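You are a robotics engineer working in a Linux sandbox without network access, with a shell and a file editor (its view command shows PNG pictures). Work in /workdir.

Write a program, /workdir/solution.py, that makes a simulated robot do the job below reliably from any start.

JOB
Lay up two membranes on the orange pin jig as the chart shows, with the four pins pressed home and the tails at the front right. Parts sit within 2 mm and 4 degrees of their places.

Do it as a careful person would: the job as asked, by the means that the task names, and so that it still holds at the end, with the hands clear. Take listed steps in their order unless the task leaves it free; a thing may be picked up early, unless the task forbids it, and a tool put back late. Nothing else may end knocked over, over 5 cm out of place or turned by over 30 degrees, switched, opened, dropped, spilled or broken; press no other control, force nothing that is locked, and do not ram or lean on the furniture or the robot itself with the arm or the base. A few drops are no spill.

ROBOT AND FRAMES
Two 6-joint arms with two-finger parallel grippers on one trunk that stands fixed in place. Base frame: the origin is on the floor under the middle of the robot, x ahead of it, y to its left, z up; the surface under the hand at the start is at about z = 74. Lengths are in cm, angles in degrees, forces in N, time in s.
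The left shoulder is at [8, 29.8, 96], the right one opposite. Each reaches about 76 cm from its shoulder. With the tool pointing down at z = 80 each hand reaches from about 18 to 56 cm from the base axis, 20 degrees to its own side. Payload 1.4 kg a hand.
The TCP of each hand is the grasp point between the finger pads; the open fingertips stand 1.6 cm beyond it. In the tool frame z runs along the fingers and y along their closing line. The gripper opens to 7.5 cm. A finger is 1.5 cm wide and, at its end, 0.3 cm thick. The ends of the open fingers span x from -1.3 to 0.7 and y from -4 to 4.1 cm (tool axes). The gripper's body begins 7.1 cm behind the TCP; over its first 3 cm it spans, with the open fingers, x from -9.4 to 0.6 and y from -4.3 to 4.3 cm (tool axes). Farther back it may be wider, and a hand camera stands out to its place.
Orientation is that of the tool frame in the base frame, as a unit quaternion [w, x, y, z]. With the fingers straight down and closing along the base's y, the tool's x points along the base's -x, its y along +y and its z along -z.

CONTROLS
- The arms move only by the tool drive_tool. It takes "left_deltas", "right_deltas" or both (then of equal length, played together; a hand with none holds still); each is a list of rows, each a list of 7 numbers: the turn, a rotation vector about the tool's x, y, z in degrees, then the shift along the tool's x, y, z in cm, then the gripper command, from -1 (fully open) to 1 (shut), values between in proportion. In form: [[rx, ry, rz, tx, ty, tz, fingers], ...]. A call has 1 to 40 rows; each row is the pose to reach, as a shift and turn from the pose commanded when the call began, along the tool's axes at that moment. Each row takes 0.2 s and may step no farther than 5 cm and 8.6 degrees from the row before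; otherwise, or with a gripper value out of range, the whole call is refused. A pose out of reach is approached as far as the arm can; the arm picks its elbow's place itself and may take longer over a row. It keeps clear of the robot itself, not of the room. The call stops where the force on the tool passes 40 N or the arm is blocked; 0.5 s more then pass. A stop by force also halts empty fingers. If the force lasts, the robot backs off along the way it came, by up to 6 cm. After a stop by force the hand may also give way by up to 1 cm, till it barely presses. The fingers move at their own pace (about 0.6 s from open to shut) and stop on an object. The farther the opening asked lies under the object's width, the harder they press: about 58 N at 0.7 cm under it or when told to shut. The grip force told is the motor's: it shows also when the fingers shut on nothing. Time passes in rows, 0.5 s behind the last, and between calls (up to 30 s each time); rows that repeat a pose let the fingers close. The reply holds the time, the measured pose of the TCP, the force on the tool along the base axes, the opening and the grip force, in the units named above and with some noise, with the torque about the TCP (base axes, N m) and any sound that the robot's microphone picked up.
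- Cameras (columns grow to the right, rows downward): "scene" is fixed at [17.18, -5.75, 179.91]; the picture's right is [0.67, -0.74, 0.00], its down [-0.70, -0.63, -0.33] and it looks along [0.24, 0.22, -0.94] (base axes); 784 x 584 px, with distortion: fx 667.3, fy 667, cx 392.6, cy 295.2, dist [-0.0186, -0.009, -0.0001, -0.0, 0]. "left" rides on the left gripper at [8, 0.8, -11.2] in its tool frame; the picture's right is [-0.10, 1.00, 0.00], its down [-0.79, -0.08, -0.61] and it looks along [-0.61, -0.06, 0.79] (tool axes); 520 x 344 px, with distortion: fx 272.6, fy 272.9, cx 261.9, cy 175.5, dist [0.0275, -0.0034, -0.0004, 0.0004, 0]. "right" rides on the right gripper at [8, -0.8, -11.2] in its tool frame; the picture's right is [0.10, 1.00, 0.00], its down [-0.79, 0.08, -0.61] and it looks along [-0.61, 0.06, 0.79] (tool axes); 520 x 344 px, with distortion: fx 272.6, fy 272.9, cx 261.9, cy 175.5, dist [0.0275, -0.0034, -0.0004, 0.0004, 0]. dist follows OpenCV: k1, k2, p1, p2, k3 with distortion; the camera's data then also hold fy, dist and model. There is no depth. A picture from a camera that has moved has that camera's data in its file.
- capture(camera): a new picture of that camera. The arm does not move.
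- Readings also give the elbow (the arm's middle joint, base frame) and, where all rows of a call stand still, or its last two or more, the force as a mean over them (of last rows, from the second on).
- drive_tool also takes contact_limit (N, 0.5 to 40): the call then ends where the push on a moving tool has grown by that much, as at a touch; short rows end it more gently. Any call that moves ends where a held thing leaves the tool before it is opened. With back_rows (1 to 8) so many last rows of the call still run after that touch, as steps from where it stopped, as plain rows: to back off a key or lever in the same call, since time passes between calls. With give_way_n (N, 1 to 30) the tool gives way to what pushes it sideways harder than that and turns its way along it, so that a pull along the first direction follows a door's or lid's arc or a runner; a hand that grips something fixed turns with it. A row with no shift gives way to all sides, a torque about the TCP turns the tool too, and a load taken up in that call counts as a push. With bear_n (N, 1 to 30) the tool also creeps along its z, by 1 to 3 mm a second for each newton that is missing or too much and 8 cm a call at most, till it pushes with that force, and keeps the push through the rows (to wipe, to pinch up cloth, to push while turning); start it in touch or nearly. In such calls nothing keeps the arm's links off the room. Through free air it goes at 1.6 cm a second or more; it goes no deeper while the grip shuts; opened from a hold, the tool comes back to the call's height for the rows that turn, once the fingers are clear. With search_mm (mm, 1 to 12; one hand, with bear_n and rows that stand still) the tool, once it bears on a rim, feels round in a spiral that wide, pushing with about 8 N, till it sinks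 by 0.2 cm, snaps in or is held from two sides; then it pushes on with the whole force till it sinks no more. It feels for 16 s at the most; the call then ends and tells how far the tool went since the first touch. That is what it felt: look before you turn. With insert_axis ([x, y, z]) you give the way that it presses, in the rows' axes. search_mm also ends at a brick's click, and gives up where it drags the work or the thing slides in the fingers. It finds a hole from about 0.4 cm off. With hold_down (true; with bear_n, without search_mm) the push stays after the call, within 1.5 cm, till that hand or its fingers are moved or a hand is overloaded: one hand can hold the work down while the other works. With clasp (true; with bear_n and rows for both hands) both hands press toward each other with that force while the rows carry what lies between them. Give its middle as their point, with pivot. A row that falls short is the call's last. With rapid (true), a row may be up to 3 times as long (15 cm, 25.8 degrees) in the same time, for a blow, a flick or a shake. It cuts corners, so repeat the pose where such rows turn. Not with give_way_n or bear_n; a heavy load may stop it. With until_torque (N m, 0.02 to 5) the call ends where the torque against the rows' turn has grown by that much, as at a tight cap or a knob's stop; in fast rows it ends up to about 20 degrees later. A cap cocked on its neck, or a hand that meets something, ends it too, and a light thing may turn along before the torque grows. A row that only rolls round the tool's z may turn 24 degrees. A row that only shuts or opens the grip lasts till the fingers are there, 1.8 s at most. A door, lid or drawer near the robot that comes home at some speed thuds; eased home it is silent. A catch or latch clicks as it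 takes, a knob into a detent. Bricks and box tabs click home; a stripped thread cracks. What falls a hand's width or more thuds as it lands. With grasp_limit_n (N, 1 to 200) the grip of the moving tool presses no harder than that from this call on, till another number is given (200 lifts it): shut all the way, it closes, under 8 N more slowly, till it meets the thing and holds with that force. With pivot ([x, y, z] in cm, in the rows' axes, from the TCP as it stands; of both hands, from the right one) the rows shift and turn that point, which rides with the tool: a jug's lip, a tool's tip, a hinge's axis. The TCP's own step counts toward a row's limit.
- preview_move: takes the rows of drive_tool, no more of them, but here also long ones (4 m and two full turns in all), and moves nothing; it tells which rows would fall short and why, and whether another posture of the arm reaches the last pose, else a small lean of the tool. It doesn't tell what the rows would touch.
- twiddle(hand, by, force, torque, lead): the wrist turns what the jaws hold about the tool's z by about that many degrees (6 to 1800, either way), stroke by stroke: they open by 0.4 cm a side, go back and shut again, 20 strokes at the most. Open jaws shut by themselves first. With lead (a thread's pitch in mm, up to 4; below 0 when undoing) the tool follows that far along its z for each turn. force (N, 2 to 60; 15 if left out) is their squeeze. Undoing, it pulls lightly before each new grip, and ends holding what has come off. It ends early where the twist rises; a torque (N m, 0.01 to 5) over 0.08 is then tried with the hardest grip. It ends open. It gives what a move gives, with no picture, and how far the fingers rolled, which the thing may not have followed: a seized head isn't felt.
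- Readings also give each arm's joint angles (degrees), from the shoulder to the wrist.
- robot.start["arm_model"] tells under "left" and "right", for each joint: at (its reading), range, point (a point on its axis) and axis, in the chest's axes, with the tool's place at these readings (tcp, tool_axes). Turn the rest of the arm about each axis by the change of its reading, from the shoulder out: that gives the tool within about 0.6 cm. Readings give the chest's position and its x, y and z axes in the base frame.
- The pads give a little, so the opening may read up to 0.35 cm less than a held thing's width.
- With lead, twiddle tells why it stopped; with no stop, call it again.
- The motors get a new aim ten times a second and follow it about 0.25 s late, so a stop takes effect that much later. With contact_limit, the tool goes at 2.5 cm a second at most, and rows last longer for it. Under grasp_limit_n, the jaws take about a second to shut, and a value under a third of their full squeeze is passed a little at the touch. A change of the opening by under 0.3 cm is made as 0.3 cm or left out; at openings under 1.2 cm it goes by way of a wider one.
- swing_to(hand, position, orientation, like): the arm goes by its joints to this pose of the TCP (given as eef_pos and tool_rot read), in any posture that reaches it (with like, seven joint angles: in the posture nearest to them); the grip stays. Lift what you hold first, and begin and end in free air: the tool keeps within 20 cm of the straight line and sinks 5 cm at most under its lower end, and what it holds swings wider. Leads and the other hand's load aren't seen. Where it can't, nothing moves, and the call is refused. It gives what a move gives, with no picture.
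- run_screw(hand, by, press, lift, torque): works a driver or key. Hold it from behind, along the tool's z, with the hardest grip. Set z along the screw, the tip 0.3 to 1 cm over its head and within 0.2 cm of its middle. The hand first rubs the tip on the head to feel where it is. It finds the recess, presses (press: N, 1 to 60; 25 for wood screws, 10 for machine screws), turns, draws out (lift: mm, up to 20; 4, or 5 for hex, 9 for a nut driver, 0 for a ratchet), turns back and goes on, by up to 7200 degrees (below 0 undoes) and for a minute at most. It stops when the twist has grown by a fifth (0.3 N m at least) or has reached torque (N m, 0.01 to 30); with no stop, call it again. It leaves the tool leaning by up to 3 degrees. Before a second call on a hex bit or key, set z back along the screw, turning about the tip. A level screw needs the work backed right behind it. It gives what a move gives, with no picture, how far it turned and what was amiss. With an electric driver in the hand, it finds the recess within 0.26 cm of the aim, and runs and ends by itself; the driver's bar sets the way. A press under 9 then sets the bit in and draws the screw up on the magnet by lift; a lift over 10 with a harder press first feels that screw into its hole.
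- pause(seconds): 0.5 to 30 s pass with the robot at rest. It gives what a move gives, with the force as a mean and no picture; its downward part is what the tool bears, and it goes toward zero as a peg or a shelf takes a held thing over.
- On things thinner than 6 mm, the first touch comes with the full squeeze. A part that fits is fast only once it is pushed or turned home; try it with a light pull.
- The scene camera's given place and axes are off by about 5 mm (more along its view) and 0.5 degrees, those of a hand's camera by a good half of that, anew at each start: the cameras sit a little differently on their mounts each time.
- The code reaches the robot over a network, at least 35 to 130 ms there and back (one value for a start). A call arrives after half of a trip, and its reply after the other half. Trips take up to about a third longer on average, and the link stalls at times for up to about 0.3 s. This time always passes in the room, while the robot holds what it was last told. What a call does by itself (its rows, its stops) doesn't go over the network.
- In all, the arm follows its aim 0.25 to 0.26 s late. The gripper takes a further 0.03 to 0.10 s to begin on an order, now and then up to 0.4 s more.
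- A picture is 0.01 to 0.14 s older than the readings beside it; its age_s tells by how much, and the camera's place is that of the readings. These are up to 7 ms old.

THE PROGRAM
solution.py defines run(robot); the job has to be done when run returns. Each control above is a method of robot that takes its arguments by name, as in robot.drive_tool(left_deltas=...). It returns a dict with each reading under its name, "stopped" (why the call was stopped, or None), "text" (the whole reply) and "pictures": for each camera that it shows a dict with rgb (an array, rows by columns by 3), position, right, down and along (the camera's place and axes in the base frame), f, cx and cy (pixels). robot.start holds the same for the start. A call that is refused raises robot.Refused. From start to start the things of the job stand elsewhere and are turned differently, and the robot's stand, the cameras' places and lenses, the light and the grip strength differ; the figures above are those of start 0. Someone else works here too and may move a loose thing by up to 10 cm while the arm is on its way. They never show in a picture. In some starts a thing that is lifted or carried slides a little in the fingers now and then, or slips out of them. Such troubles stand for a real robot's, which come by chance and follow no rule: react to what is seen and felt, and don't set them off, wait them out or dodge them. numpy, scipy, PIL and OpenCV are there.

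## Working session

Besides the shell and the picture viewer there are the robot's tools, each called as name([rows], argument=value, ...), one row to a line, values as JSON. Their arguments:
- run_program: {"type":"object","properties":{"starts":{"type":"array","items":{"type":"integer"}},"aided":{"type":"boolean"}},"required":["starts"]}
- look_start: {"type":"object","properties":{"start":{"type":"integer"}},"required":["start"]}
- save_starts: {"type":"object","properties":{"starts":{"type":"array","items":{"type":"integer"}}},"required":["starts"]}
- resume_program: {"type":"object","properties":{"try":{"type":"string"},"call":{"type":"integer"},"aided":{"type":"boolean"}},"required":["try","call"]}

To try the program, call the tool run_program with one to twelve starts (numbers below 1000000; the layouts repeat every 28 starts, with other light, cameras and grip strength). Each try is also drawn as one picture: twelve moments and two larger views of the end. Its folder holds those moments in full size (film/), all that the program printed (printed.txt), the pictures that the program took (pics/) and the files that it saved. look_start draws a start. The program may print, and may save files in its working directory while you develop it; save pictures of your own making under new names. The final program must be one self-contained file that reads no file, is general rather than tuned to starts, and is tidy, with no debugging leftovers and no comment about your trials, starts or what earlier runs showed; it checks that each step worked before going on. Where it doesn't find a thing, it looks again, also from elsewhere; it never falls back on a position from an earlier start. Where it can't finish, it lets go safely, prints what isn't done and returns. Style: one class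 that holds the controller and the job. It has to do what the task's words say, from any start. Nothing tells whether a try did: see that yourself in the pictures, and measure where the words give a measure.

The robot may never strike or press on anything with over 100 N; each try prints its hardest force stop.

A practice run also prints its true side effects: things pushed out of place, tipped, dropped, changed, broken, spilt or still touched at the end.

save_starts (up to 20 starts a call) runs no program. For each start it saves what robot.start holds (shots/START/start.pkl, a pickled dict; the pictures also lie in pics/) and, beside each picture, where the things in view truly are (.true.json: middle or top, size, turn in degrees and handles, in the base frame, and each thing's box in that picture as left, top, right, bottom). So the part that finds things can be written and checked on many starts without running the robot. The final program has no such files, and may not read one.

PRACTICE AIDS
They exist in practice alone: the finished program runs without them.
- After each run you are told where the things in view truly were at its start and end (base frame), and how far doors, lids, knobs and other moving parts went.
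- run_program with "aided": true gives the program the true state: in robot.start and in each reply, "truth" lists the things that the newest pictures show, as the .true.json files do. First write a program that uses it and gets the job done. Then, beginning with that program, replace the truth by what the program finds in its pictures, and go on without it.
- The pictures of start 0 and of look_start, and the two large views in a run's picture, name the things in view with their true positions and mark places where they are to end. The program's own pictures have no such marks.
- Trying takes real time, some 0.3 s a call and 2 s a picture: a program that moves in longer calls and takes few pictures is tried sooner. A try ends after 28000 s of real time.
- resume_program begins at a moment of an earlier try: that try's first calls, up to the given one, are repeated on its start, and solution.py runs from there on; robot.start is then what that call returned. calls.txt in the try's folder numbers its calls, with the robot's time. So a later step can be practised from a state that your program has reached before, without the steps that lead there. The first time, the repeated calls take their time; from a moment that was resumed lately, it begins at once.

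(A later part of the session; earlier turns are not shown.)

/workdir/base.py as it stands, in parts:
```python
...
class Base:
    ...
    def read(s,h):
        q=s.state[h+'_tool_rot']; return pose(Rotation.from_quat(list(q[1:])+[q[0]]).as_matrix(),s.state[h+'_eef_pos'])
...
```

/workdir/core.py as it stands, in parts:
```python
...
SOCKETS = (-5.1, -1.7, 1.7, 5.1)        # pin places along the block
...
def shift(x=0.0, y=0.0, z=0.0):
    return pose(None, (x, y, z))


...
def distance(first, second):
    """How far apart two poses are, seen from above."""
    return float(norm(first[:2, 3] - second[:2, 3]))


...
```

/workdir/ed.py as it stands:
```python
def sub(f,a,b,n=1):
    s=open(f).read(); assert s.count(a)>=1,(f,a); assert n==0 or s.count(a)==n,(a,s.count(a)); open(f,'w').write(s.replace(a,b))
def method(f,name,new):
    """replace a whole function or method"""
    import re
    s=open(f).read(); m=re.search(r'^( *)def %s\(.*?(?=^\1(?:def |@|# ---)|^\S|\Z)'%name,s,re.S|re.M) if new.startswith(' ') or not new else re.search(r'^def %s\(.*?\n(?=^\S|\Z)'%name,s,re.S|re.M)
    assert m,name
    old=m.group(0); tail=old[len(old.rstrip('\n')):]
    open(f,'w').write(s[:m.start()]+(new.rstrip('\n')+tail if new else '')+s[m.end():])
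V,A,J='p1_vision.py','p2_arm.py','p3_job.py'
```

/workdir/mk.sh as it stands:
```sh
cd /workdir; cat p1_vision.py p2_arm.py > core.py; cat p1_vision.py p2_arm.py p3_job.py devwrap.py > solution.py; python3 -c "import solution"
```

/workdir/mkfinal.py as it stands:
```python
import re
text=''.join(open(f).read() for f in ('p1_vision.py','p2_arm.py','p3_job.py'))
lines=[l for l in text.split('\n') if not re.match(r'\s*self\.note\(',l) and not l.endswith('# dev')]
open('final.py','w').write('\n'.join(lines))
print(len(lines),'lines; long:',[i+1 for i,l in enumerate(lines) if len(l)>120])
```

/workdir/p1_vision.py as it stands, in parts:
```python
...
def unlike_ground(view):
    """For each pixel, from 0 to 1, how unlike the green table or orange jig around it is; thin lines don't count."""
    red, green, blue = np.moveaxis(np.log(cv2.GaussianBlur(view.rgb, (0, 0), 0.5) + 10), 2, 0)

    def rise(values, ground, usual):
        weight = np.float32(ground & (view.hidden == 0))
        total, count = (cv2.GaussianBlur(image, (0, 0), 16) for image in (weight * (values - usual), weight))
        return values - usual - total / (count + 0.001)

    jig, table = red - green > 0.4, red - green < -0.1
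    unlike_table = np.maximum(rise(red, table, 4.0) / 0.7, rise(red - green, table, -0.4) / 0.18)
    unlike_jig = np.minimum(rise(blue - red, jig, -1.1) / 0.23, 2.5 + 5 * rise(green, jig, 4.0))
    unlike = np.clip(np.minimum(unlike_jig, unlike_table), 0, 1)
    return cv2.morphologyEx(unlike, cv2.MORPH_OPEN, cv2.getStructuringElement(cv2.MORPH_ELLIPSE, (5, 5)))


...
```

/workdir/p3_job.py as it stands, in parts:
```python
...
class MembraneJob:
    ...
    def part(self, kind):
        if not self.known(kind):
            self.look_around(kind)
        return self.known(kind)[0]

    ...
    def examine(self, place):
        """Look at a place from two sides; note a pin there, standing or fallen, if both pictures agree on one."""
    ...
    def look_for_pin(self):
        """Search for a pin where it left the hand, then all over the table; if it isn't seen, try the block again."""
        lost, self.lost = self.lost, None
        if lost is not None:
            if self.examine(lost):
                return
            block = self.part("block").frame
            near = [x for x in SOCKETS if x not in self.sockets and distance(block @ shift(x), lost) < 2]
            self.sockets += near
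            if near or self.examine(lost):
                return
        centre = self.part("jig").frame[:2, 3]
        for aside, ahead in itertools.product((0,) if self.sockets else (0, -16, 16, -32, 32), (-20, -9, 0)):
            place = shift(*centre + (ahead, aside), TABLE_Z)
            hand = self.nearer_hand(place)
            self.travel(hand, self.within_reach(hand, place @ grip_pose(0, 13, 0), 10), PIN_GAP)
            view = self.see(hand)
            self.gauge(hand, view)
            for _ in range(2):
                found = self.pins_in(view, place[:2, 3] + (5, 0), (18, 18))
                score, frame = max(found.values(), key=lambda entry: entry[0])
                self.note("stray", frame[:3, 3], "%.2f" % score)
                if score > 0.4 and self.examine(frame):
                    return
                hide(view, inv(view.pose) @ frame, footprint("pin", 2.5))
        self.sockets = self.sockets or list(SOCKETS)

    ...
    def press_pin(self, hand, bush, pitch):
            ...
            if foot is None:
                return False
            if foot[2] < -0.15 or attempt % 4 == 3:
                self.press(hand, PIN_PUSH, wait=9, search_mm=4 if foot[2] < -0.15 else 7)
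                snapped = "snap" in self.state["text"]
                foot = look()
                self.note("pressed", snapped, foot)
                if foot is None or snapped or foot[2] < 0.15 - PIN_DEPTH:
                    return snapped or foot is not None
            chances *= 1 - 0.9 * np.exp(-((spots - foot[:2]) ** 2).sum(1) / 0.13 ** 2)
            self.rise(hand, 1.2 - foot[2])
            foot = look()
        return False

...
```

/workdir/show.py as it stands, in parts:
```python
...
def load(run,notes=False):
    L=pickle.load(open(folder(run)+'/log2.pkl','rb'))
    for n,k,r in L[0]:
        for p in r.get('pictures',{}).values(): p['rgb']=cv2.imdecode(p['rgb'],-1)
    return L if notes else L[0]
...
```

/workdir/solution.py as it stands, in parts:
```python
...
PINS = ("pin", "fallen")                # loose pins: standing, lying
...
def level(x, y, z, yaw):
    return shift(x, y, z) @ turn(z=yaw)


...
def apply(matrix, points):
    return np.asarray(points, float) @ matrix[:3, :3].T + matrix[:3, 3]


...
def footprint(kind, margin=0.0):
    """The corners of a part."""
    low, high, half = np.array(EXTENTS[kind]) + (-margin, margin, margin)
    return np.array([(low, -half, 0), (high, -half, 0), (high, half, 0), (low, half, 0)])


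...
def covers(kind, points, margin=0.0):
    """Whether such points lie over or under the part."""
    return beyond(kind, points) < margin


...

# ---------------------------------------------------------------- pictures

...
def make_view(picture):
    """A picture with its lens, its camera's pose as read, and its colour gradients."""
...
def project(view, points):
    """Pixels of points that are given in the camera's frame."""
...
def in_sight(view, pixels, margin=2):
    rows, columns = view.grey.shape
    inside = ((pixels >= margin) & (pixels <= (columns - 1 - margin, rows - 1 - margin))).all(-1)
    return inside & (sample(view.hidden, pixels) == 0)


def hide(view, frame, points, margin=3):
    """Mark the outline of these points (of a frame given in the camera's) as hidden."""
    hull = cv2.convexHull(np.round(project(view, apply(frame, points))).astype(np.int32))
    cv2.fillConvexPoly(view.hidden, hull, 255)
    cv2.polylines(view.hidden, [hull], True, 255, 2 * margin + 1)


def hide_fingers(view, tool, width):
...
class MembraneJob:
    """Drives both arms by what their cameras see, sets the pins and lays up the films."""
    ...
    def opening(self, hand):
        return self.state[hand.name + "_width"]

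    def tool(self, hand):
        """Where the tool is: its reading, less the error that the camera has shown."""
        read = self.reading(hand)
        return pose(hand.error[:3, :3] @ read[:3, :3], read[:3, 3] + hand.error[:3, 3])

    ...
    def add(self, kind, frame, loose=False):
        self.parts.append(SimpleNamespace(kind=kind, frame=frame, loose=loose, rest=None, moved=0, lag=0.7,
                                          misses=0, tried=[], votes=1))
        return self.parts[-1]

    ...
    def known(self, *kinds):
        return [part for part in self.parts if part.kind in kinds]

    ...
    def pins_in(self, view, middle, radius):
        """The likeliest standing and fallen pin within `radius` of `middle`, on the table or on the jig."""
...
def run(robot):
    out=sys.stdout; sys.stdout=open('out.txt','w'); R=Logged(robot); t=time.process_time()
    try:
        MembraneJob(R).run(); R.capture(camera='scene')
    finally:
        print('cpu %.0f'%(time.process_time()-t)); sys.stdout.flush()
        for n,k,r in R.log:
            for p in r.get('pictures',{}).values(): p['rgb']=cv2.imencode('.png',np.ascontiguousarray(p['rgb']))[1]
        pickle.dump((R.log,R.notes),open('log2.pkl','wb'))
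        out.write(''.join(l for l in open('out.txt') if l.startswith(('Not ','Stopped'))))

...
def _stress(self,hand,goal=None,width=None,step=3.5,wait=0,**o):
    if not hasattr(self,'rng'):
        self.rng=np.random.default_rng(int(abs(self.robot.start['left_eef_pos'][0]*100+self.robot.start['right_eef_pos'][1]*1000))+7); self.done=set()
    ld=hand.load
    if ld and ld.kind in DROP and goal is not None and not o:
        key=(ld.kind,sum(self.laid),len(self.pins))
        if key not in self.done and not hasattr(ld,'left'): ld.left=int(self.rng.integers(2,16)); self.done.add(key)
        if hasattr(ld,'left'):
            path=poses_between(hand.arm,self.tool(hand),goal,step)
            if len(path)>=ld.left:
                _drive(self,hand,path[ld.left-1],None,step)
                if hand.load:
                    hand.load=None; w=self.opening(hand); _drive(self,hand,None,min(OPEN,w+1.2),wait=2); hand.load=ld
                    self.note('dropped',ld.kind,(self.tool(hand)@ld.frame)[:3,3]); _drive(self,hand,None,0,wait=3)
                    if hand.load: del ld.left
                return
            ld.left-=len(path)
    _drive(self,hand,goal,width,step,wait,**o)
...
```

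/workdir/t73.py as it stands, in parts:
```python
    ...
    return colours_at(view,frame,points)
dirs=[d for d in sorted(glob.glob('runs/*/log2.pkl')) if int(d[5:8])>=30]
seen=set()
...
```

View /workdir/pics/a.png

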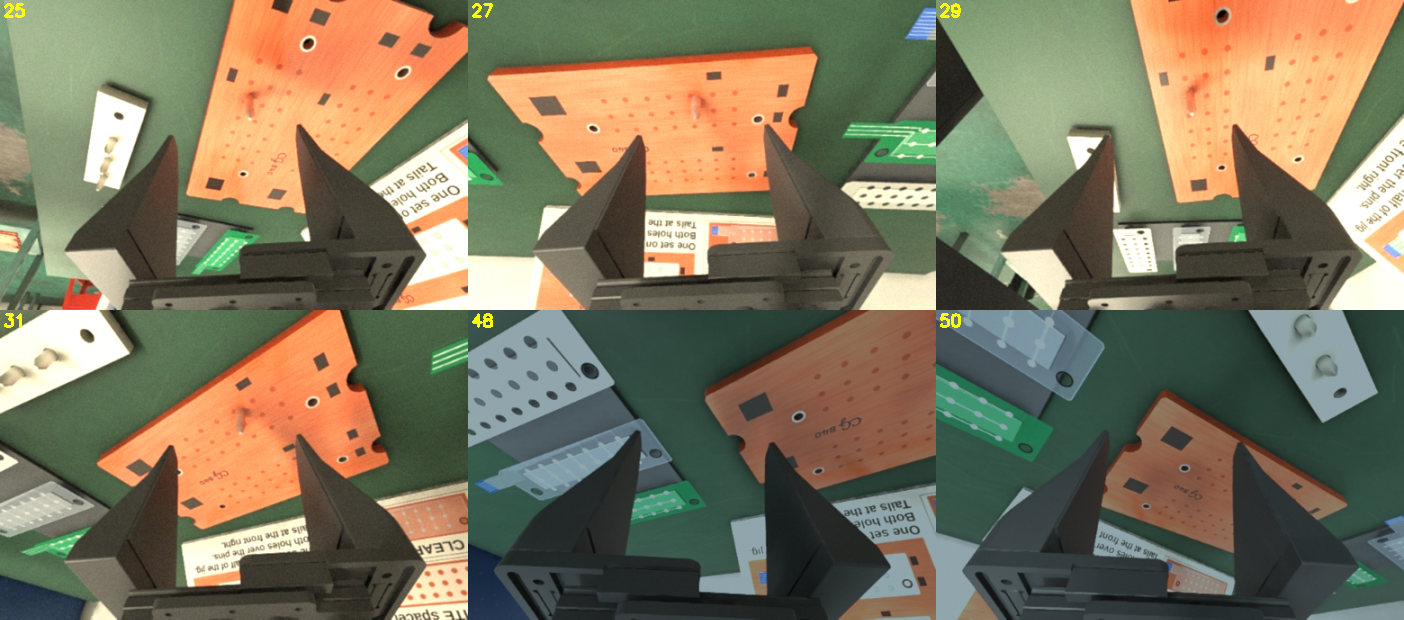

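```bash
cd /workdir && grep -c "pressed True" runs/0[3-6]*/out.txt | awk -F: '{s+=$2} END {print s}'; grep "pressed False" runs/0[3-6]*/out.txt | cut -c6-100 | awk '{print}' | head -70; grep -h "pressed True" runs/0[3-6]*/out.txt | tr -d '[]' | awk '{print $NF}' | sort -n | awk '{a[NR]=$1} END {print a[1],a[2],a[5],a[int(NR*.05)],a[int(NR/2)],a[int(NR*.95)],a[NR-4],a[NR-1],a[NR]}'; sed -n 397,418p runs/060_start149/out.txt | cut -c1-200
```

```text
521
030_start16/out.txt:156 pressed False [-0.15 -0.    0.07]
030_start16/out.txt:196 pressed False [-0.06 -0.3   0.06]
030_start16/out.txt:244 pressed False [-0.14 -0.02  0.06]
030_start16/out.txt:293 pressed False [ 0.11 -0.06  0.06]
030_start16/out.txt:353 pressed False [-0.06 -0.27  0.06]
030_start16/out.txt:411 pressed False [ 0.12 -0.29  0.05]
030_start16/out.txt:472 pressed False [-0.01  0.17  0.05]
030_start16/out.txt:518 pressed False [-0.12  0.17  0.04]
030_start16/out.txt:564 pressed False [ 0.04 -0.02  0.05]
030_start16/out.txt:621 pressed False [-0.01 -0.15  0.04]
030_start16/out.txt:663 pressed False [0.12 0.03 0.04]
030_start16/out.txt:709 pressed False [-0.22  0.03  0.03]
030_start16/out.txt:768 pressed False [-0.05 -0.01  0.03]
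030_start16/out.txt:824 pressed False [0.07 0.19 0.03]
030_start16/out.txt:880 pressed False [-0.21  0.03  0.03]
030_start16/out.txt:941 pressed False [0.18 0.01 0.02]
030_start16/out.txt:999 pressed False [-0.01  0.27  0.02]
030_start16/out.txt:1055 pressed False [ 0.02 -0.15  0.02]
030_start16/out.txt:1106 pressed False [-0.07  0.01  0.02]
030_start16/out.txt:1154 pressed False [-0.12 -0.09  0.02]
030_start16/out.txt:1192 pressed False [ 0.04 -0.31  0.01]
030_start16/out.txt:1249 pressed False [-0.16  0.05  0.01]
030_start16/out.txt:1299 pressed False [-0.18 -0.04  0.01]
030_start16/out.txt:1347 pressed False [-0.15  0.22  0.  ]
030_start16/out.txt:1398 pressed False [-0.09  0.15 -0.  ]
030_start16/out.txt:1438 pressed False [-0.15 -0.19 -0.01]
030_start16/out.txt:1500 pressed False [-0.23  0.17 -0.  ]
030_start16/out.txt:1547 pressed False [-0.09  0.23 -0.01]
030_start16/out.txt:1595 pressed False [ 0.04 -0.22 -0.  ]
030_start16/out.txt:1639 pressed False [ 0.16  0.15 -0.01]
030_start16/out.txt:1698 pressed False [-0.12  0.   -0.01]
030_start16/out.txt:1750 pressed False [-0.11 -0.16 -0.02]
030_start16/out.txt:1794 pressed False [ 0.13 -0.27 -0.02]
030_start16/out.txt:1849 pressed False [ 0.04  0.02 -0.02]
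030_start16/out.txt:1899 pressed False [ 0.05 -0.26 -0.02]
030_start16/out.txt:1951 pressed False [ 0.19  0.05 -0.02]
034_start7/out.txt:114 pressed False [ 0.44  1.69 -1.12]
035_start0/out.txt:631 pressed False [-0.11  0.03 -0.03]
035_start0/out.txt:671 pressed False [ 0.19  0.11 -0.04]
035_start13/out.txt:203 pressed False [0.07 0.04 0.02]
035_start13/out.txt:251 pressed False [ 0.13 -0.02  0.03]
037_start13/out.txt:82 pressed False [ 0.14  0.37 -0.09]
037_start13/out.txt:134 pressed False [ 0.09 -0.06  0.27]
037_start13/out.txt:186 pressed False [ 0.06 -0.2   0.26]
037_start13/out.txt:242 pressed False [-0.17 -0.    0.27]
037_start13/out.txt:306 pressed False [ 0.42  1.02 -0.04]
037_start13/out.txt:346 pressed False [ 0.24 -0.14  0.06]
037_start17/out.txt:222 pressed False [ 0.02 -0.03 -0.11]
037_start2/out.txt:292 pressed False [-0.22 -0.29  0.01]
037_start2/out.txt:344 pressed False [-0.24 -0.21  0.02]
037_start2/out.txt:390 pressed False [0.02 0.05 0.01]
037_start2/out.txt:436 pressed False [ 0.25 -0.    0.01]
037_start2/out.txt:488 pressed False [-0.27 -0.22  0.01]
037_start2/out.txt:536 pressed False [0.22 0.1  0.01]
038_start2/out.txt:259 pressed False [ 0.07 -0.15 -0.06]
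038_start2/out.txt:307 pressed False [ 0.03  0.12 -0.07]
038_start25/out.txt:268 pressed False [-0.24  0.33  0.12]
038_start25/out.txt:332 pressed False [ 0.08 -0.11  0.36]
038_start25/out.txt:388 pressed False [ 0.38 -1.57  0.32]
039_start11/out.txt:315 pressed False [-0.42 -0.71  0.33]
039_start2/out.txt:506 pressed False [-0.16 -0.05  0.06]
041_start27/out.txt:151 pressed False [-0.36 -1.57  0.  ]
041_start27/out.txt:197 pressed False [ 0.02  0.33 -0.02]
056_start114/out.txt:175 pressed False [-0.29 -0.26  0.04]
056_start170/out.txt:174 pressed False [-0.14 -0.25  0.06]
060_start149/out.txt:566 pressed False [-0.12  0.25 -1.26]
060_start150/out.txt:222 pressed False [-0.12  0.07 -0.05]
060_start150/out.txt:280 pressed False [ 0.22 -0.01 -0.06]
060_start150/out.txt:340 pressed False [ 0.22  0.25 -0.09]
060_start150/out.txt:392 pressed False [-0.05  0.32 -0.09]
-1.17 -1.16 -1.15 -1.1 -1.04 -0.97 -0.84 None None
543 pin plan 2 pin left 10 0 -0.5
545 measure left jig fit 0.99 n 361 [1.   1.   0.95 0.  ] tilt 0.1 d [0.  0.  0.1] moved [ 0.28 -0.17  0.  ] -0.4 at [52.85  9.6  75.2 ] -80
545 measure pin 0.49 [38.49  4.33 74.  ] 0
547 measure left jig fit 0.99 n 306 [0.97 1.   1.   0.  ] tilt 0.2 d [0.   0.   0.01] moved [ 0.02 -0.09  0.  ] 0.1 at [52.76  9.57 75.2 ] -80
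547 measure pin 0.38 [38.32  4.37 74.  ] 0
549 measure left jig fit 0.98 n 238 [1.   0.98 0.92 0.  ] tilt 0.2 d [-0.  0. -0.] moved [-0.05  0.03  0.  ] 0.1 at [52.78  9.62 75.2 ] -79
549 measure pin 0.36 [38.15  4.53 74.  ] 0
549 approached 2 -0.02 0.20 [-0.08 -0.27  0.24] False [-4.7, 4.0, 2.1]
550 pin [0.46 0.05 3.01] [-0.18  0.   -0.98] 0.65
554 measure left jig fit 0.99 n 371 [1.   0.99 0.97 0.  ] tilt 2.0 d [0.  0.  0.1] moved [-0.6   0.44  0.  ] -0.3 at [53.1 10.3 75.2] -80
556 measure left jig fit 0.99 n 342 [1.   1.   0.97 0.  ] tilt 0.2 d [0. 0. 0.] moved [-0.29  0.24  0.  ] 0.5 at [53.29 10.63 75.2 ] -79
558 measure left jig fit 0.99 n 337 [1.   1.   0.97 0.  ] tilt 0.1 d [ 0.  0. -0.] moved [ 0.03 -0.05  0.  ] -0.1 at [53.24 10.59 75.2 ] -79
560 measure left jig fit 0.99 n 333 [1.   1.   0.97 0.  ] tilt 0.2 d [ 0.   -0.    0.01] moved [-0.02  0.03  0.  ] 0.0 at [53.27 10.61 75.2 ] -79
562 measure left jig fit 0.99 n 333 [1.   1.   0.97 0.  ] tilt 0.1 d [-0.    0.   -0.01] moved [ 0.11 -0.06  0.  ] -0.1 at [53.23 10.49 75.2 ] -79
562 over bush [0. 0.] [-0.08  0.06  0.19]
564 measure left jig fit 0.99 n 326 [1.   1.   0.97 0.  ] tilt 0.2 d [ 0.   -0.    0.03] moved [ 0.16 -0.14  0.  ] -0.3 at [53.12 10.31 75.2 ] -80
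564 pecked [-0.14  0.17 -0.26] [-4.6, 2.3, 1.3]
   # 565 drive_tool ['the left tool went since the first touch: [0.04, -0.01, 0.0]']
566 measure left jig fit 0.99 n 309 [1.   1.   0.96 0.  ] tilt 0.2 d [0.   0.   0.12] moved [-0.19  0.11  0.  ] 0.4 at [53.2  10.52 75.2 ] -79
566 pressed False [-0.12  0.25 -1.26]
571 measure left jig fit 0.99 n 200 [1.   0.99 0.97 0.  ] tilt 1.6 d [-0.    0.   -0.24] moved [ 0.37 -0.59  0.  ] 0.5 at [52.69 10.05 75.2 ] -79
571 stray [45.9   0.97 75.2 ] 0.56
```

```bash
cd /workdir && cat > e7.py <<'EOF'
from ed import *
sub(J,'''                    return snapped or foot is not None
''','''                    return snapped
''')
sub(J,'''            if self.examine(lost):
                return
            block = self.part("block").frame
            near = [x for x in SOCKETS if x not in self.sockets and distance(block @ shift(x), lost) < 2]
            self.sockets += near
            if near or self.examine(lost):
                return
''','''            block = self.part("block").frame
            near = [x for x in SOCKETS if x not in self.sockets and distance(block @ shift(x), lost) < 2]
            self.sockets += near
            if self.examine(lost) or near or self.examine(lost):
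                return
''')
EOF
python3 e7.py; sed -n 788,866p p3_job.py; sed -n 186,217p p3_job.py
```

```text
        self.note("examine", kind, np.array(list(merits.values())), frame[:3, 3], "%.0f" % yaw_of(frame))
        return merits[kind] > 0.23 and bool(self.add(kind, frame, loose=True))

    def look_for_pin(self):
        """Search for a pin where it left the hand, then all over the table; if it isn't seen, try the block again."""
        lost, self.lost = self.lost, None
        if lost is not None:
            block = self.part("block").frame
            near = [x for x in SOCKETS if x not in self.sockets and distance(block @ shift(x), lost) < 2]
            self.sockets += near
            if self.examine(lost) or near or self.examine(lost):
                return
        centre = self.part("jig").frame[:2, 3]
        for aside, ahead in itertools.product((0,) if self.sockets else (0, -16, 16, -32, 32), (-20, -9, 0)):
            place = shift(*centre + (ahead, aside), TABLE_Z)
            hand = self.nearer_hand(place)
            self.travel(hand, self.within_reach(hand, place @ grip_pose(0, 13, 0), 10), PIN_GAP)
            view = self.see(hand)
            self.gauge(hand, view)
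            for _ in range(2):
                found = self.pins_in(view, place[:2, 3] + (5, 0), (18, 18))
                score, frame = max(found.values(), key=lambda entry: entry[0])
                self.note("stray", frame[:3, 3], "%.2f" % score)
                if score > 0.4 and self.examine(frame):
                    return
                hide(view, inv(view.pose) @ frame, footprint("pin", 2.5))
        self.sockets = self.sockets or list(SOCKETS)

    def low_strain(self, hand, tool, pin):
        """The cost of a pose at a fallen pin, with the fingertips on the ground and the hand leaning far over."""
        cost = self.strain(hand, [tool, shift(z=4) @ tool], PIN_GAP)
        for margin, penalty in ((0, np.inf), (0.15, 5), (0.3, 3), (0.6, 2)):
            if np.isfinite(cost) and (self.room(tool, FALLEN_GAP, margin, pin).min() < -0.2
                                      or self.clearance(apply(tool, body_points()), 0.7 + 3 * margin, pin).min() < 0.1):
                return cost + penalty
        return cost

    def plan_fallen(self, pin):
        """How to take a fallen pin: cost, hand, grip, and the tool's pose at which to let it go.

        With the hand leaning far back, and then far forward, the pin is stood on its foot.  For that
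        it is first laid on a clean spot, where its point shows well, and turned to suit."""
        def grip(x, heading, pitch):
            tool = grip_pose(x, 0, heading, pitch)
            return shift(z=dip(tool)) @ tool

        tipping, plans = grip(-0.2, 0, -33), []
        places = [self.part("jig").frame @ spot @ turn(z=yaw) for spot in CLEAN_SPOTS for yaw in range(0, 360, 15)]
        if self.on_clean_spot(pin.frame):
            for hand, end in itertools.product(self.hands, places @ turn(y=5) @ inv(FOOT) @ tipping):
                cost = self.low_strain(hand, pin.frame @ tipping, pin) + self.low_strain(hand, end, pin)
                plans.append((cost + distance(end, pin.frame) / 10, hand, tipping, end))
        costs = [min(self.low_strain(hand, place @ tipping, pin) for hand in self.hands) for place in places]
        for hand, x, heading, pitch in itertools.product(self.hands, (0, -0.8, 0.7), (0, 180), (0, 15, 30, -15)):
            plain = grip(x, heading, pitch)
            cost, y = min((self.low_strain(hand, pin.frame @ shift(y=y) @ plain, pin) + 2 * y * y, y)
                          for y in (0, 0.3, -0.3, 0.6, -0.6, 0.9, -0.9))
            cost += 6 + abs(x) + abs(pitch) / 15
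            plans += [(cost + costs[index] + self.strain(hand, [places[index] @ plain], PIN_GAP), hand,
                       shift(y=y) @ plain, places[index] @ plain) for index in np.argsort(costs)[:30]]
        return min(plans, key=lambda plan: plan[0])

    def move_fallen(self, pin):
        """Stand a fallen pin up, or bring it a step nearer to that."""
        cost, hand, grip, end = self.plan_fallen(pin)
        self.note("lying", hand.name, "%.1f" % cost, grip[:3, 3], "tilt %.0f" % tilt_of(grip @ DOWN), end[:3, 3], "%.0f" % tilt_of(end @ DOWN))
        end = inv(self.part("jig").frame) @ end
        if np.isfinite(cost) and self.approach(hand, pin, shift(z=0.35) @ grip, FALLEN_GAP):
            self.shut_on_ground(hand, 0, PIN_SQUEEZE)
            self.forget(pin)
            self.note("gripped", self.opening(hand), (inv(pin.frame @ grip) @ self.tool(hand))[:3, 3], rotation_vector(inv(pin.frame @ grip) @ self.tool(hand)), "up %.2f" % (self.tool(hand) - pin.frame @ grip)[2, 3], self.state[hand.name + "_wrist_torque"])
            hand.load = SimpleNamespace(kind="pin", frame=inv(grip) @ FOOT, origin=end)
            self.put_down(hand)

    def pin_heading(self, hand, place, pitch, part=None):
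        """The cost of the best way to face an upright pin at `place` (of a part, if given), and its heading there."""
        choices = []
        for aside in range(-105, 106, 15):
            heading = bearing(hand.arm, place) + aside

    def let_go(self, hand, width):
        if hand.load:
            self.unload(hand)
        self.drive(hand, width=width, wait=2)
        self.rise(hand, 3)

    def put_down(self, hand):
        """Set the load down at its resting place; a pin's is given in the jig's frame, and found by touch."""
        def over(height):
            return shift(z=height) @ (self.part("jig").frame if is_pin else np.eye(4)) @ hand.load.origin

        is_pin = hand.load and hand.load.kind == "pin"
        if hand.load:
            self.rise(hand, 1)
        if hand.load:
            self.travel(hand, over(5))
        for height in (2, 0.7 if is_pin else 0.1):
            if hand.load:
                self.gauge(hand, self.see(hand))
                self.drive(hand, over(height), step=0.6, wait=1)
        if hand.load and is_pin:
            self.press(hand, TOUCH, wait=8)
            self.note("set down", (self.tool(hand) @ hand.load.frame)[:3, 3] if hand.load else 0, (self.tool(hand) @ hand.load.frame)[:3, 2] if hand.load else 0, self.state[hand.name + "_force"], self.state[hand.name + "_wrist_torque"])
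        if hand.load:
            lean = tilt_of(self.tool(hand) @ hand.load.frame)
            self.let_go(hand, min(OPEN, self.opening(hand) + 1.5))
            if is_pin and lean < 20:
                self.add("pin", self.lost, loose=True)
                self.lost = None

    def park(self, hand):
```

```bash
cd /workdir && grep -l "pins_in" t*.py; cat t56.py | head -30; python3 - <<'EOF'
from show import load
L=load('60_149')
for t in L[27][2].get('truth',[])[:20]:
    if 'pin' in t['name']: print(t)
EOF
```

```text
t34.py
t39.py
t41.py
t42.py
from show import load
import sys
L=load(sys.argv[1]); a,b=int(sys.argv[2]),int(sys.argv[3]); names=sys.argv[4].split(','); near=eval(sys.argv[5]); last=None
for i in range(a,min(b,len(L))):
    T=L[i][2].get('truth')
    if not T: continue
    s=' | '.join('%s %s %s t%s'%(t['name'][:9],t['centre'],t['yaw'],t['tilt']) for t in T if any(n in t['name'] for n in names) and abs(t['centre'][0]-near[0])<near[2] and abs(t['centre'][1]-near[1])<near[2])
    if s!=last: print(i,s)
    last=s
{'name': 'pin jig', 'centre': [51.5, 10.2, 74.6], 'size': [26.0, 17.6, 1.2], 'yaw': -80.0, 'tilt': 0, 'foot_top_z': [74.0, 75.2]}
{'name': 'register pin', 'centre': [45.3, 12.7, 76.7], 'size': [0.8, 0.8, 3.0], 'yaw': -92.0, 'tilt': 0, 'foot_top_z': [75.2, 78.2]}
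{'name': 'register pin', 'centre': [35.4, 2.1, 75.7], 'size': [0.8, 0.8, 3.0], 'yaw': -92.0, 'tilt': 0, 'foot_top_z': [74.2, 77.2]}
{'name': 'register pin', 'centre': [35.3, -1.3, 75.7], 'size': [0.8, 0.8, 3.0], 'yaw': -92.0, 'tilt': 0, 'foot_top_z': [74.2, 77.2]}
{'name': 'register pin', 'centre': [35.2, -4.7, 75.7], 'size': [0.8, 0.8, 3.0], 'yaw': -92.0, 'tilt': 0, 'foot_top_z': [74.2, 77.2]}
{'name': 'pin block', 'centre': [35.3, 0.4, 74.6], 'size': [14.0, 4.0, 1.2], 'yaw': -92.0, 'tilt': 0, 'foot_top_z': [74.0, 75.2]}
```

```bash
cd /workdir && cat > t76.py <<'EOF'
# data set for the loose-pin finder
from solution import *
import pickle,glob,re
out=[]
for d in sorted(glob.glob('runs/*/log2.pkl')):
    if int(d[5:8])<36: continue
    txt=open(d.replace('log2.pkl','out.txt')).read()
    if ' examine ' not in txt: continue
    L,N=pickle.load(open(d,'rb'))
    if 'truth' not in L[0][2]: continue
    pressed=[int(x) for x in re.findall(r'(\d+) pressed True',txt)]
    done=set(); per={}
    for n in N:
        i=n[0]
        if n[1] not in('examine','stray') or i in done or L[i][0]!='capture' or len(n)<6: continue
        done.add(i); T=L[i][2].get('truth',[])
        J=[t for t in T if t['name']=='pin jig']
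        if not J: continue
        tj=level(*J[0]['centre'][:2],75.2,J[0]['yaw']); jig=[f for k,f in n[3] if k=='jig']
        if not jig: continue
        pins=[]
        for t in T:
            if t['name']=='register pin':
                z=t['foot_top_z'][0]
                if t['tilt']>60 or abs(z-74.2)>0.12: pins.append(('fallen' if t['tilt']>60 else 'pin',(jig[0]@inv(tj)@shift(*t['centre']))[:3,3]))
        key=tuple(np.round(np.array([p[1] for p in pins])).ravel()),n[1]
        per[key]=per.get(key,0)+1
        if per[key]>4: continue
        hand=L[i][1]['camera']; h=hand=='right'
        st=[x[2] for x in L[:i+1] if 'left_eef_pos' in x[2]][-1]
        out.append(dict(run=d[5:-9],i=i,what=n[1],hand=hand,pic=L[i][2]['pictures'][hand],error=n[2][h][0],mount=n[5][h],parts=n[3],pins=pins,home=sum(p<i for p in pressed),state={k:v for k,v in st.items() if k not in('pictures','truth','text')}))
    print(d,len(out))
pickle.dump(out,open('pinset.pkl','wb'))
EOF
sh mk.sh; python3 t76.py | tail -4
```

```text
runs/060_start149/log2.pkl 386
runs/060_start150/log2.pkl 395
runs/060_start151/log2.pkl 403
runs/060_start152/log2.pkl 409
```

```bash
cd /workdir && cat > t77.py <<'EOF'
import solution as S
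from solution import *
import pickle,sys
from show import load
from multiprocessing import Pool
D=pickle.load(open('pinset.pkl','rb')); job=MembraneJob(SimpleNamespace(start=load('58_123')[0][2])); job.note=lambda *a:None
CASTS={'plain':(1,1,1),'warm':(1.1,0.97,0.9),'cool':(0.9,1.03,1.1),'bright':(1.22,1.22,1.22)}
def setup(d,gain):
    job.state=d['state']; h=job.hands[d['hand']=='right']; h.error=d['error']; job.parts=[]
    for k,f in d['parts']:
        if k not in PINS: job.add(k,f)
    job.pins=list(range(d['home'])); job.sockets=list(SOCKETS)
    jig=job.part('jig'); job.wall=apply(jig.frame,footprint('jig'))[:,0].max()+2
    job.front=min(apply(p.frame,footprint(p.kind))[:,0].min() for p in job.known('block','rest'))
    p=dict(d['pic']); p['rgb']=np.clip(cv2.imdecode(p['rgb'],-1)*np.array(gain),0,255).astype(np.uint8)
    view=make_view(p); view.tool=d['mount']; view.pose=job.tool(h)@inv(view.tool); hide_fingers(view,view.tool,job.opening(h))
    return view,h
def one(a):
    k,cast=a; d=D[k]; view,h=setup(d,CASTS[cast]); true=[]
    tcp=job.tool(h)[:2,3]
    for kind,p in d['pins']:
        px=project(view,apply(inv(view.pose),[p]))
        if in_sight(view,px,15)[0] and norm(p[:2]-tcp)<10 and not any(covers('block',apply(inv(b.frame),p),0.5) for b in job.known('block')):
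            s,f=job.pins_in(view,p[:2],(0.7,0.7))[kind]; true.append((kind,s,p[2]>75.3 if kind=='fallen' else p[2]>76.2))
    for kind,p in d['pins']: hide(view,inv(view.pose)@shift(*p),[(x,y,z) for x in(-1.9,1.9) for y in(-1.9,1.9) for z in(-1.5,1.5)])
    f=job.pins_in(view,tcp+(2,0),(9,9))
    return k,cast,true,max(s for s,_ in f.values())
def test(name):
    idx=[k for k,d in enumerate(D) if not d['run'].startswith('060')][::2]; harsh=[k for k,d in enumerate(D) if d['run'].startswith('060')]
    with Pool(2) as P: R=P.map(one,[(k,c) for c in CASTS for k in idx]+[(k,'plain') for k in harsh],8)
    print(name)
    for c,ks in [(c,idx) for c in CASTS]+[('plain',harsh)]:
        r=[x for x in R if x[1]==c and x[0] in ks]; s='  %-7s'%(c if ks is idx else 'harsh')
        for kind in PINS:
            for onjig in(0,1):
                v=[t[1] for x in r for t in x[2] if t[0]==kind and t[2]==onjig]
                s+=' %s/%s n%d %s'%(kind,'TJ'[onjig],len(v),np.percentile(v,[10,30,50]) if v else '')
        print(s,' false',np.percentile([x[3] for x in r],[50,80,95]),flush=True)
    return R
if __name__=='__main__': test('now')
EOF
export OMP_NUM_THREADS=1 OPENBLAS_NUM_THREADS=1; time python3 t77.py
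```

```text
now
  plain   pin/T n19 [0.47 0.71 0.76] pin/J n31 [0.21 0.5  0.58] fallen/T n16 [0.68 0.74 0.83] fallen/J n55 [0.81 0.92 0.95]  false [0.24 0.34 0.51]
  warm    pin/T n19 [0.49 0.74 0.78] pin/J n31 [0.18 0.45 0.55] fallen/T n16 [0.67 0.71 0.82] fallen/J n55 [0.82 0.94 0.97]  false [0.24 0.35 0.5 ]
  cool    pin/T n19 [0.44 0.68 0.73] pin/J n31 [0.29 0.55 0.64] fallen/T n16 [0.68 0.79 0.91] fallen/J n55 [0.3  0.62 0.82]  false [0.42 0.51 0.57]
  bright  pin/T n19 [0.48 0.72 0.77] pin/J n31 [0.19 0.4  0.52] fallen/T n16 [0.68 0.73 0.82] fallen/J n55 [0.8  0.9  0.96]  false [0.34 0.49 0.57]
  harsh   pin/T n0  pin/J n8 [0.08 0.22 0.39] fallen/T n4 [0.91 0.93 0.94] fallen/J n16 [0.54 0.71 0.84]  false [0.47 0.52 0.56]
real	1m5.417s
user	2m6.428s
sys	0m2.232s
```

```bash
cd /workdir && cat > t78.py <<'EOF'
from t77 import *
def variant(jt=0.4,tt=-0.1,adapt=False,a=0.23):
    def unlike_ground(view):
        red, green, blue = np.moveaxis(np.log(cv2.GaussianBlur(view.rgb, (0, 0), 0.5) + 10), 2, 0)
        def rise(values, ground, usual):
            weight = np.float32(ground & (view.hidden == 0))
            if adapt and weight.sum()>500: usual=np.median(values[weight>0])
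            total, count = (cv2.GaussianBlur(image, (0, 0), 16) for image in (weight * (values - usual), weight))
            return values - usual - total / (count + 0.001)
        jig, table = red - green > jt, red - green < tt
        unlike_table = np.maximum(rise(red, table, 4.0) / 0.7, rise(red - green, table, -0.4) / 0.18)
        unlike_jig = np.minimum(rise(blue - red, jig, -1.1) / a, 2.5 + 5 * rise(green, jig, 4.0))
        unlike = np.clip(np.minimum(unlike_jig, unlike_table), 0, 1)
        return cv2.morphologyEx(unlike, cv2.MORPH_OPEN, cv2.getStructuringElement(cv2.MORPH_ELLIPSE, (5, 5)))
    S.unlike_ground=unlike_ground
if __name__=='__main__':
    for k in (dict(jt=0.3),dict(jt=0.22),dict(jt=0.3,adapt=True)):
        variant(**k); test(str(k))
EOF
export OMP_NUM_THREADS=1 OPENBLAS_NUM_THREADS=1; python3 t78.py
```

```text
{'jt': 0.3}
  plain   pin/T n19 [0.47 0.71 0.76] pin/J n31 [0.18 0.49 0.57] fallen/T n16 [0.67 0.74 0.83] fallen/J n55 [0.82 0.93 0.96]  false [0.23 0.32 0.47]
  warm    pin/T n19 [0.49 0.74 0.78] pin/J n31 [0.18 0.44 0.53] fallen/T n16 [0.66 0.71 0.81] fallen/J n55 [0.84 0.95 0.98]  false [0.24 0.33 0.45]
  cool    pin/T n19 [0.44 0.68 0.73] pin/J n31 [0.24 0.51 0.6 ] fallen/T n16 [0.68 0.86 0.92] fallen/J n55 [0.32 0.76 0.92]  false [0.24 0.35 0.53]
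  bright  pin/T n19 [0.48 0.72 0.77] pin/J n31 [0.16 0.38 0.47] fallen/T n16 [0.68 0.73 0.81] fallen/J n55 [0.84 0.94 0.98]  false [0.27 0.38 0.54]
  harsh   pin/T n0  pin/J n8 [0.04 0.16 0.32] fallen/T n4 [0.91 0.93 0.94] fallen/J n16 [0.7  0.82 0.86]  false [0.38 0.51 0.57]
{'jt': 0.22}
  plain   pin/T n19 [0.47 0.71 0.76] pin/J n31 [0.18 0.49 0.56] fallen/T n16 [0.67 0.74 0.83] fallen/J n55 [0.83 0.94 0.97]  false [0.22 0.31 0.44]
  warm    pin/T n19 [0.49 0.74 0.78] pin/J n31 [0.18 0.44 0.53] fallen/T n16 [0.66 0.71 0.81] fallen/J n55 [0.86 0.95 0.98]  false [0.25 0.34 0.47]
  cool    pin/T n19 [0.44 0.68 0.73] pin/J n31 [0.19 0.5  0.58] fallen/T n16 [0.68 0.85 0.92] fallen/J n55 [0.32 0.77 0.93]  false [0.23 0.32 0.51]
  bright  pin/T n19 [0.48 0.72 0.77] pin/J n31 [0.15 0.38 0.45] fallen/T n16 [0.68 0.73 0.81] fallen/J n55 [0.85 0.94 0.98]  false [0.26 0.36 0.49]
  harsh   pin/T n0  pin/J n8 [0.06 0.15 0.3 ] fallen/T n4 [0.91 0.93 0.95] fallen/J n16 [0.76 0.83 0.86]  false [0.31 0.48 0.56]
{'jt': 0.3, 'adapt': True}
  plain   pin/T n19 [0.44 0.6  0.71] pin/J n31 [0.18 0.49 0.57] fallen/T n16 [0.68 0.75 0.87] fallen/J n55 [0.82 0.94 0.96]  false [0.22 0.3  0.38]
  warm    pin/T n19 [0.43 0.61 0.74] pin/J n31 [0.18 0.44 0.53] fallen/T n16 [0.66 0.72 0.83] fallen/J n55 [0.84 0.95 0.98]  false [0.23 0.3  0.39]
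  cool    pin/T n19 [0.43 0.58 0.68] pin/J n31 [0.24 0.5  0.6 ] fallen/T n16 [0.68 0.86 0.94] fallen/J n55 [0.31 0.76 0.92]  false [0.24 0.32 0.49]
  bright  pin/T n19 [0.42 0.63 0.72] pin/J n31 [0.16 0.38 0.47] fallen/T n16 [0.68 0.74 0.88] fallen/J n55 [0.84 0.94 0.98]  false [0.26 0.37 0.54]
  harsh   pin/T n0  pin/J n8 [0.04 0.16 0.32] fallen/T n4 [0.92 0.93 0.94] fallen/J n16 [0.7  0.82 0.86]  false [0.34 0.5  0.56]
```

```bash
cd /workdir && cat > t79.py <<'EOF'
from t78 import *
for k in (dict(jt=0.25,tt=-0.17),dict(jt=0.25,tt=-0.23),dict(jt=0.25,tt=-0.17,a=0.19)):
    variant(**k); test(str(k))
EOF
export OMP_NUM_THREADS=1 OPENBLAS_NUM_THREADS=1; python3 t79.py
```

```text
{'jt': 0.25, 'tt': -0.17}
  plain   pin/T n19 [0.47 0.72 0.77] pin/J n31 [0.18 0.49 0.56] fallen/T n16 [0.66 0.71 0.81] fallen/J n55 [0.83 0.94 0.97]  false [0.23 0.31 0.44]
  warm    pin/T n19 [0.43 0.68 0.76] pin/J n31 [0.18 0.44 0.53] fallen/T n16 [0.44 0.66 0.73] fallen/J n55 [0.85 0.95 0.98]  false [0.29 0.41 0.49]
  cool    pin/T n19 [0.45 0.69 0.74] pin/J n31 [0.2  0.5  0.59] fallen/T n16 [0.69 0.75 0.83] fallen/J n55 [0.82 0.93 0.96]  false [0.23 0.34 0.52]
  bright  pin/T n19 [0.48 0.74 0.77] pin/J n31 [0.15 0.38 0.45] fallen/T n16 [0.66 0.71 0.79] fallen/J n55 [0.85 0.94 0.97]  false [0.26 0.37 0.51]
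  harsh   pin/T n0  pin/J n8 [0.05 0.15 0.31] fallen/T n4 [0.89 0.92 0.93] fallen/J n16 [0.76 0.83 0.86]  false [0.36 0.49 0.57]
{'jt': 0.25, 'tt': -0.23}
  plain   pin/T n19 [0.48 0.73 0.77] pin/J n31 [0.18 0.49 0.56] fallen/T n16 [0.64 0.7  0.8 ] fallen/J n55 [0.83 0.94 0.97]  false [0.25 0.35 0.47]
  warm    pin/T n19 [-0.1  -0.03  0.07] pin/J n31 [0.18 0.44 0.53] fallen/T n16 [0.09 0.16 0.29] fallen/J n55 [0.85 0.95 0.98]  false [0.4  0.46 0.49]
  cool    pin/T n19 [0.46 0.7  0.75] pin/J n31 [0.2  0.5  0.59] fallen/T n16 [0.68 0.73 0.81] fallen/J n55 [0.82 0.93 0.96]  false [0.24 0.34 0.52]
  bright  pin/T n19 [0.48 0.74 0.78] pin/J n31 [0.15 0.38 0.45] fallen/T n16 [0.64 0.7  0.77] fallen/J n55 [0.85 0.94 0.97]  false [0.28 0.39 0.5 ]
  harsh   pin/T n0  pin/J n8 [0.05 0.15 0.31] fallen/T n4 [0.42 0.48 0.71] fallen/J n16 [0.76 0.83 0.86]  false [0.39 0.49 0.56]
{'jt': 0.25, 'tt': -0.17, 'a': 0.19}
  plain   pin/T n19 [0.47 0.72 0.77] pin/J n31 [0.21 0.55 0.63] fallen/T n16 [0.66 0.71 0.81] fallen/J n55 [0.82 0.94 0.96]  false [0.26 0.34 0.46]
  warm    pin/T n19 [0.43 0.68 0.76] pin/J n31 [0.21 0.5  0.62] fallen/T n16 [0.44 0.66 0.73] fallen/J n55 [0.85 0.96 0.99]  false [0.31 0.42 0.49]
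  cool    pin/T n19 [0.45 0.69 0.74] pin/J n31 [0.22 0.56 0.65] fallen/T n16 [0.69 0.75 0.83] fallen/J n55 [0.82 0.92 0.95]  false [0.27 0.36 0.53]
  bright  pin/T n19 [0.48 0.74 0.77] pin/J n31 [0.19 0.44 0.53] fallen/T n16 [0.66 0.71 0.79] fallen/J n55 [0.84 0.95 0.99]  false [0.31 0.43 0.54]
  harsh   pin/T n0  pin/J n8 [0.06 0.19 0.37] fallen/T n4 [0.89 0.92 0.93] fallen/J n16 [0.77 0.83 0.87]  false [0.38 0.52 0.57]
```

```bash
cd /workdir && sed -i 's/jig, table = red - green > jt, red - green < tt/rg=red-green; jig, table = rg > jt, rg < (tt if tt<0 else np.median(np.r_[rg[rg < -0.08], -0.3]) + tt)/' t78.py && cat > t79.py <<'EOF'
from t78 import *
for k in (dict(jt=0.25,tt=0.14),dict(jt=0.25,tt=0.18,a=0.21)):
    variant(**k); test(str(k))
EOF
export OMP_NUM_THREADS=1 OPENBLAS_NUM_THREADS=1; python3 t79.py
```

```text
{'jt': 0.25, 'tt': 0.14}
  plain   pin/T n19 [0.47 0.72 0.76] pin/J n31 [0.18 0.49 0.56] fallen/T n16 [0.67 0.72 0.81] fallen/J n55 [0.83 0.94 0.97]  false [0.22 0.31 0.44]
  warm    pin/T n19 [0.48 0.73 0.77] pin/J n31 [0.18 0.44 0.53] fallen/T n16 [0.68 0.72 0.82] fallen/J n55 [0.85 0.95 0.98]  false [0.22 0.32 0.45]
  cool    pin/T n19 [0.45 0.7  0.74] pin/J n31 [0.2  0.5  0.59] fallen/T n16 [0.68 0.73 0.83] fallen/J n55 [0.14 0.69 0.92]  false [0.23 0.33 0.53]
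  bright  pin/T n19 [0.48 0.74 0.77] pin/J n31 [0.15 0.38 0.45] fallen/T n16 [0.67 0.71 0.8 ] fallen/J n55 [0.85 0.94 0.97]  false [0.26 0.37 0.51]
  harsh   pin/T n0  pin/J n8 [0.05 0.15 0.31] fallen/T n4 [0.92 0.93 0.95] fallen/J n16 [0.32 0.79 0.83]  false [0.34 0.49 0.56]
{'jt': 0.25, 'tt': 0.18, 'a': 0.21}
  plain   pin/T n19 [0.47 0.71 0.76] pin/J n31 [0.19 0.52 0.59] fallen/T n16 [0.68 0.73 0.82] fallen/J n55 [0.82 0.94 0.97]  false [0.24 0.32 0.46]
  warm    pin/T n19 [0.48 0.73 0.77] pin/J n31 [0.19 0.46 0.57] fallen/T n16 [0.69 0.73 0.83] fallen/J n55 [0.85 0.95 0.98]  false [0.23 0.33 0.44]
  cool    pin/T n19 [0.45 0.69 0.74] pin/J n31 [0.22 0.53 0.62] fallen/T n16 [0.69 0.75 0.84] fallen/J n55 [0.09 0.32 0.84]  false [0.24 0.34 0.53]
  bright  pin/T n19 [0.48 0.73 0.77] pin/J n31 [0.17 0.41 0.48] fallen/T n16 [0.68 0.72 0.81] fallen/J n55 [0.85 0.95 0.98]  false [0.29 0.41 0.51]
  harsh   pin/T n0  pin/J n8 [0.05 0.17 0.34] fallen/T n4 [0.93 0.93 0.95] fallen/J n16 [0.28 0.73 0.83]  false [0.35 0.5  0.56]
```

```bash
cd /workdir && sed -i 's/np.median(np.r_\[rg\[rg < -0.08\], -0.3\])/np.percentile(np.r_[rg[(rg < -0.08) \& (view.hidden == 0)], -0.3],25)/' t78.py && cat > t79.py <<'EOF'
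from t78 import *
for k in (dict(jt=0.25,tt=0.16),dict(jt=0.25,tt=-0.14)):
    variant(**k); test(str(k))
EOF
export OMP_NUM_THREADS=1 OPENBLAS_NUM_THREADS=1; python3 t79.py
```

```text
{'jt': 0.25, 'tt': 0.16}
  plain   pin/T n19 [0.47 0.72 0.76] pin/J n31 [0.18 0.49 0.56] fallen/T n16 [0.67 0.72 0.81] fallen/J n55 [0.83 0.94 0.97]  false [0.22 0.31 0.44]
  warm    pin/T n19 [0.49 0.74 0.77] pin/J n31 [0.18 0.44 0.53] fallen/T n16 [0.68 0.72 0.82] fallen/J n55 [0.85 0.95 0.98]  false [0.22 0.32 0.45]
  cool    pin/T n19 [0.46 0.71 0.75] pin/J n31 [0.2  0.5  0.59] fallen/T n16 [0.67 0.72 0.81] fallen/J n55 [0.82 0.93 0.96]  false [0.24 0.34 0.52]
  bright  pin/T n19 [0.48 0.74 0.77] pin/J n31 [0.15 0.38 0.45] fallen/T n16 [0.67 0.71 0.8 ] fallen/J n55 [0.85 0.94 0.97]  false [0.26 0.37 0.51]
  harsh   pin/T n0  pin/J n8 [0.05 0.15 0.31] fallen/T n4 [0.92 0.93 0.95] fallen/J n16 [0.31 0.79 0.83]  false [0.34 0.49 0.56]
{'jt': 0.25, 'tt': -0.14}
  plain   pin/T n19 [0.47 0.72 0.76] pin/J n31 [0.18 0.49 0.56] fallen/T n16 [0.66 0.72 0.82] fallen/J n55 [0.83 0.94 0.97]  false [0.22 0.31 0.44]
  warm    pin/T n19 [0.49 0.73 0.78] pin/J n31 [0.18 0.44 0.53] fallen/T n16 [0.64 0.69 0.79] fallen/J n55 [0.85 0.95 0.98]  false [0.25 0.36 0.48]
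  cool    pin/T n19 [0.45 0.68 0.73] pin/J n31 [0.2  0.5  0.59] fallen/T n16 [0.67 0.78 0.87] fallen/J n55 [0.79 0.92 0.96]  false [0.23 0.34 0.52]
  bright  pin/T n19 [0.48 0.73 0.77] pin/J n31 [0.15 0.38 0.45] fallen/T n16 [0.67 0.71 0.8 ] fallen/J n55 [0.85 0.94 0.97]  false [0.26 0.37 0.5 ]
  harsh   pin/T n0  pin/J n8 [0.05 0.15 0.31] fallen/T n4 [0.91 0.92 0.94] fallen/J n16 [0.76 0.83 0.86]  false [0.36 0.49 0.56]
```

```bash
cd /workdir && python3 - <<'EOF'
from ed import *
sub(V,"red - green > 0.4, red - green < -0.1\n","red - green > 0.25, red - green < -0.14\n")
EOF
sh mk.sh; rm -rf old11; mkdir old11; cp p1_vision.py p2_arm.py p3_job.py old11/; python3 mkfinal.py
```

```text
1868 lines; long: []
```

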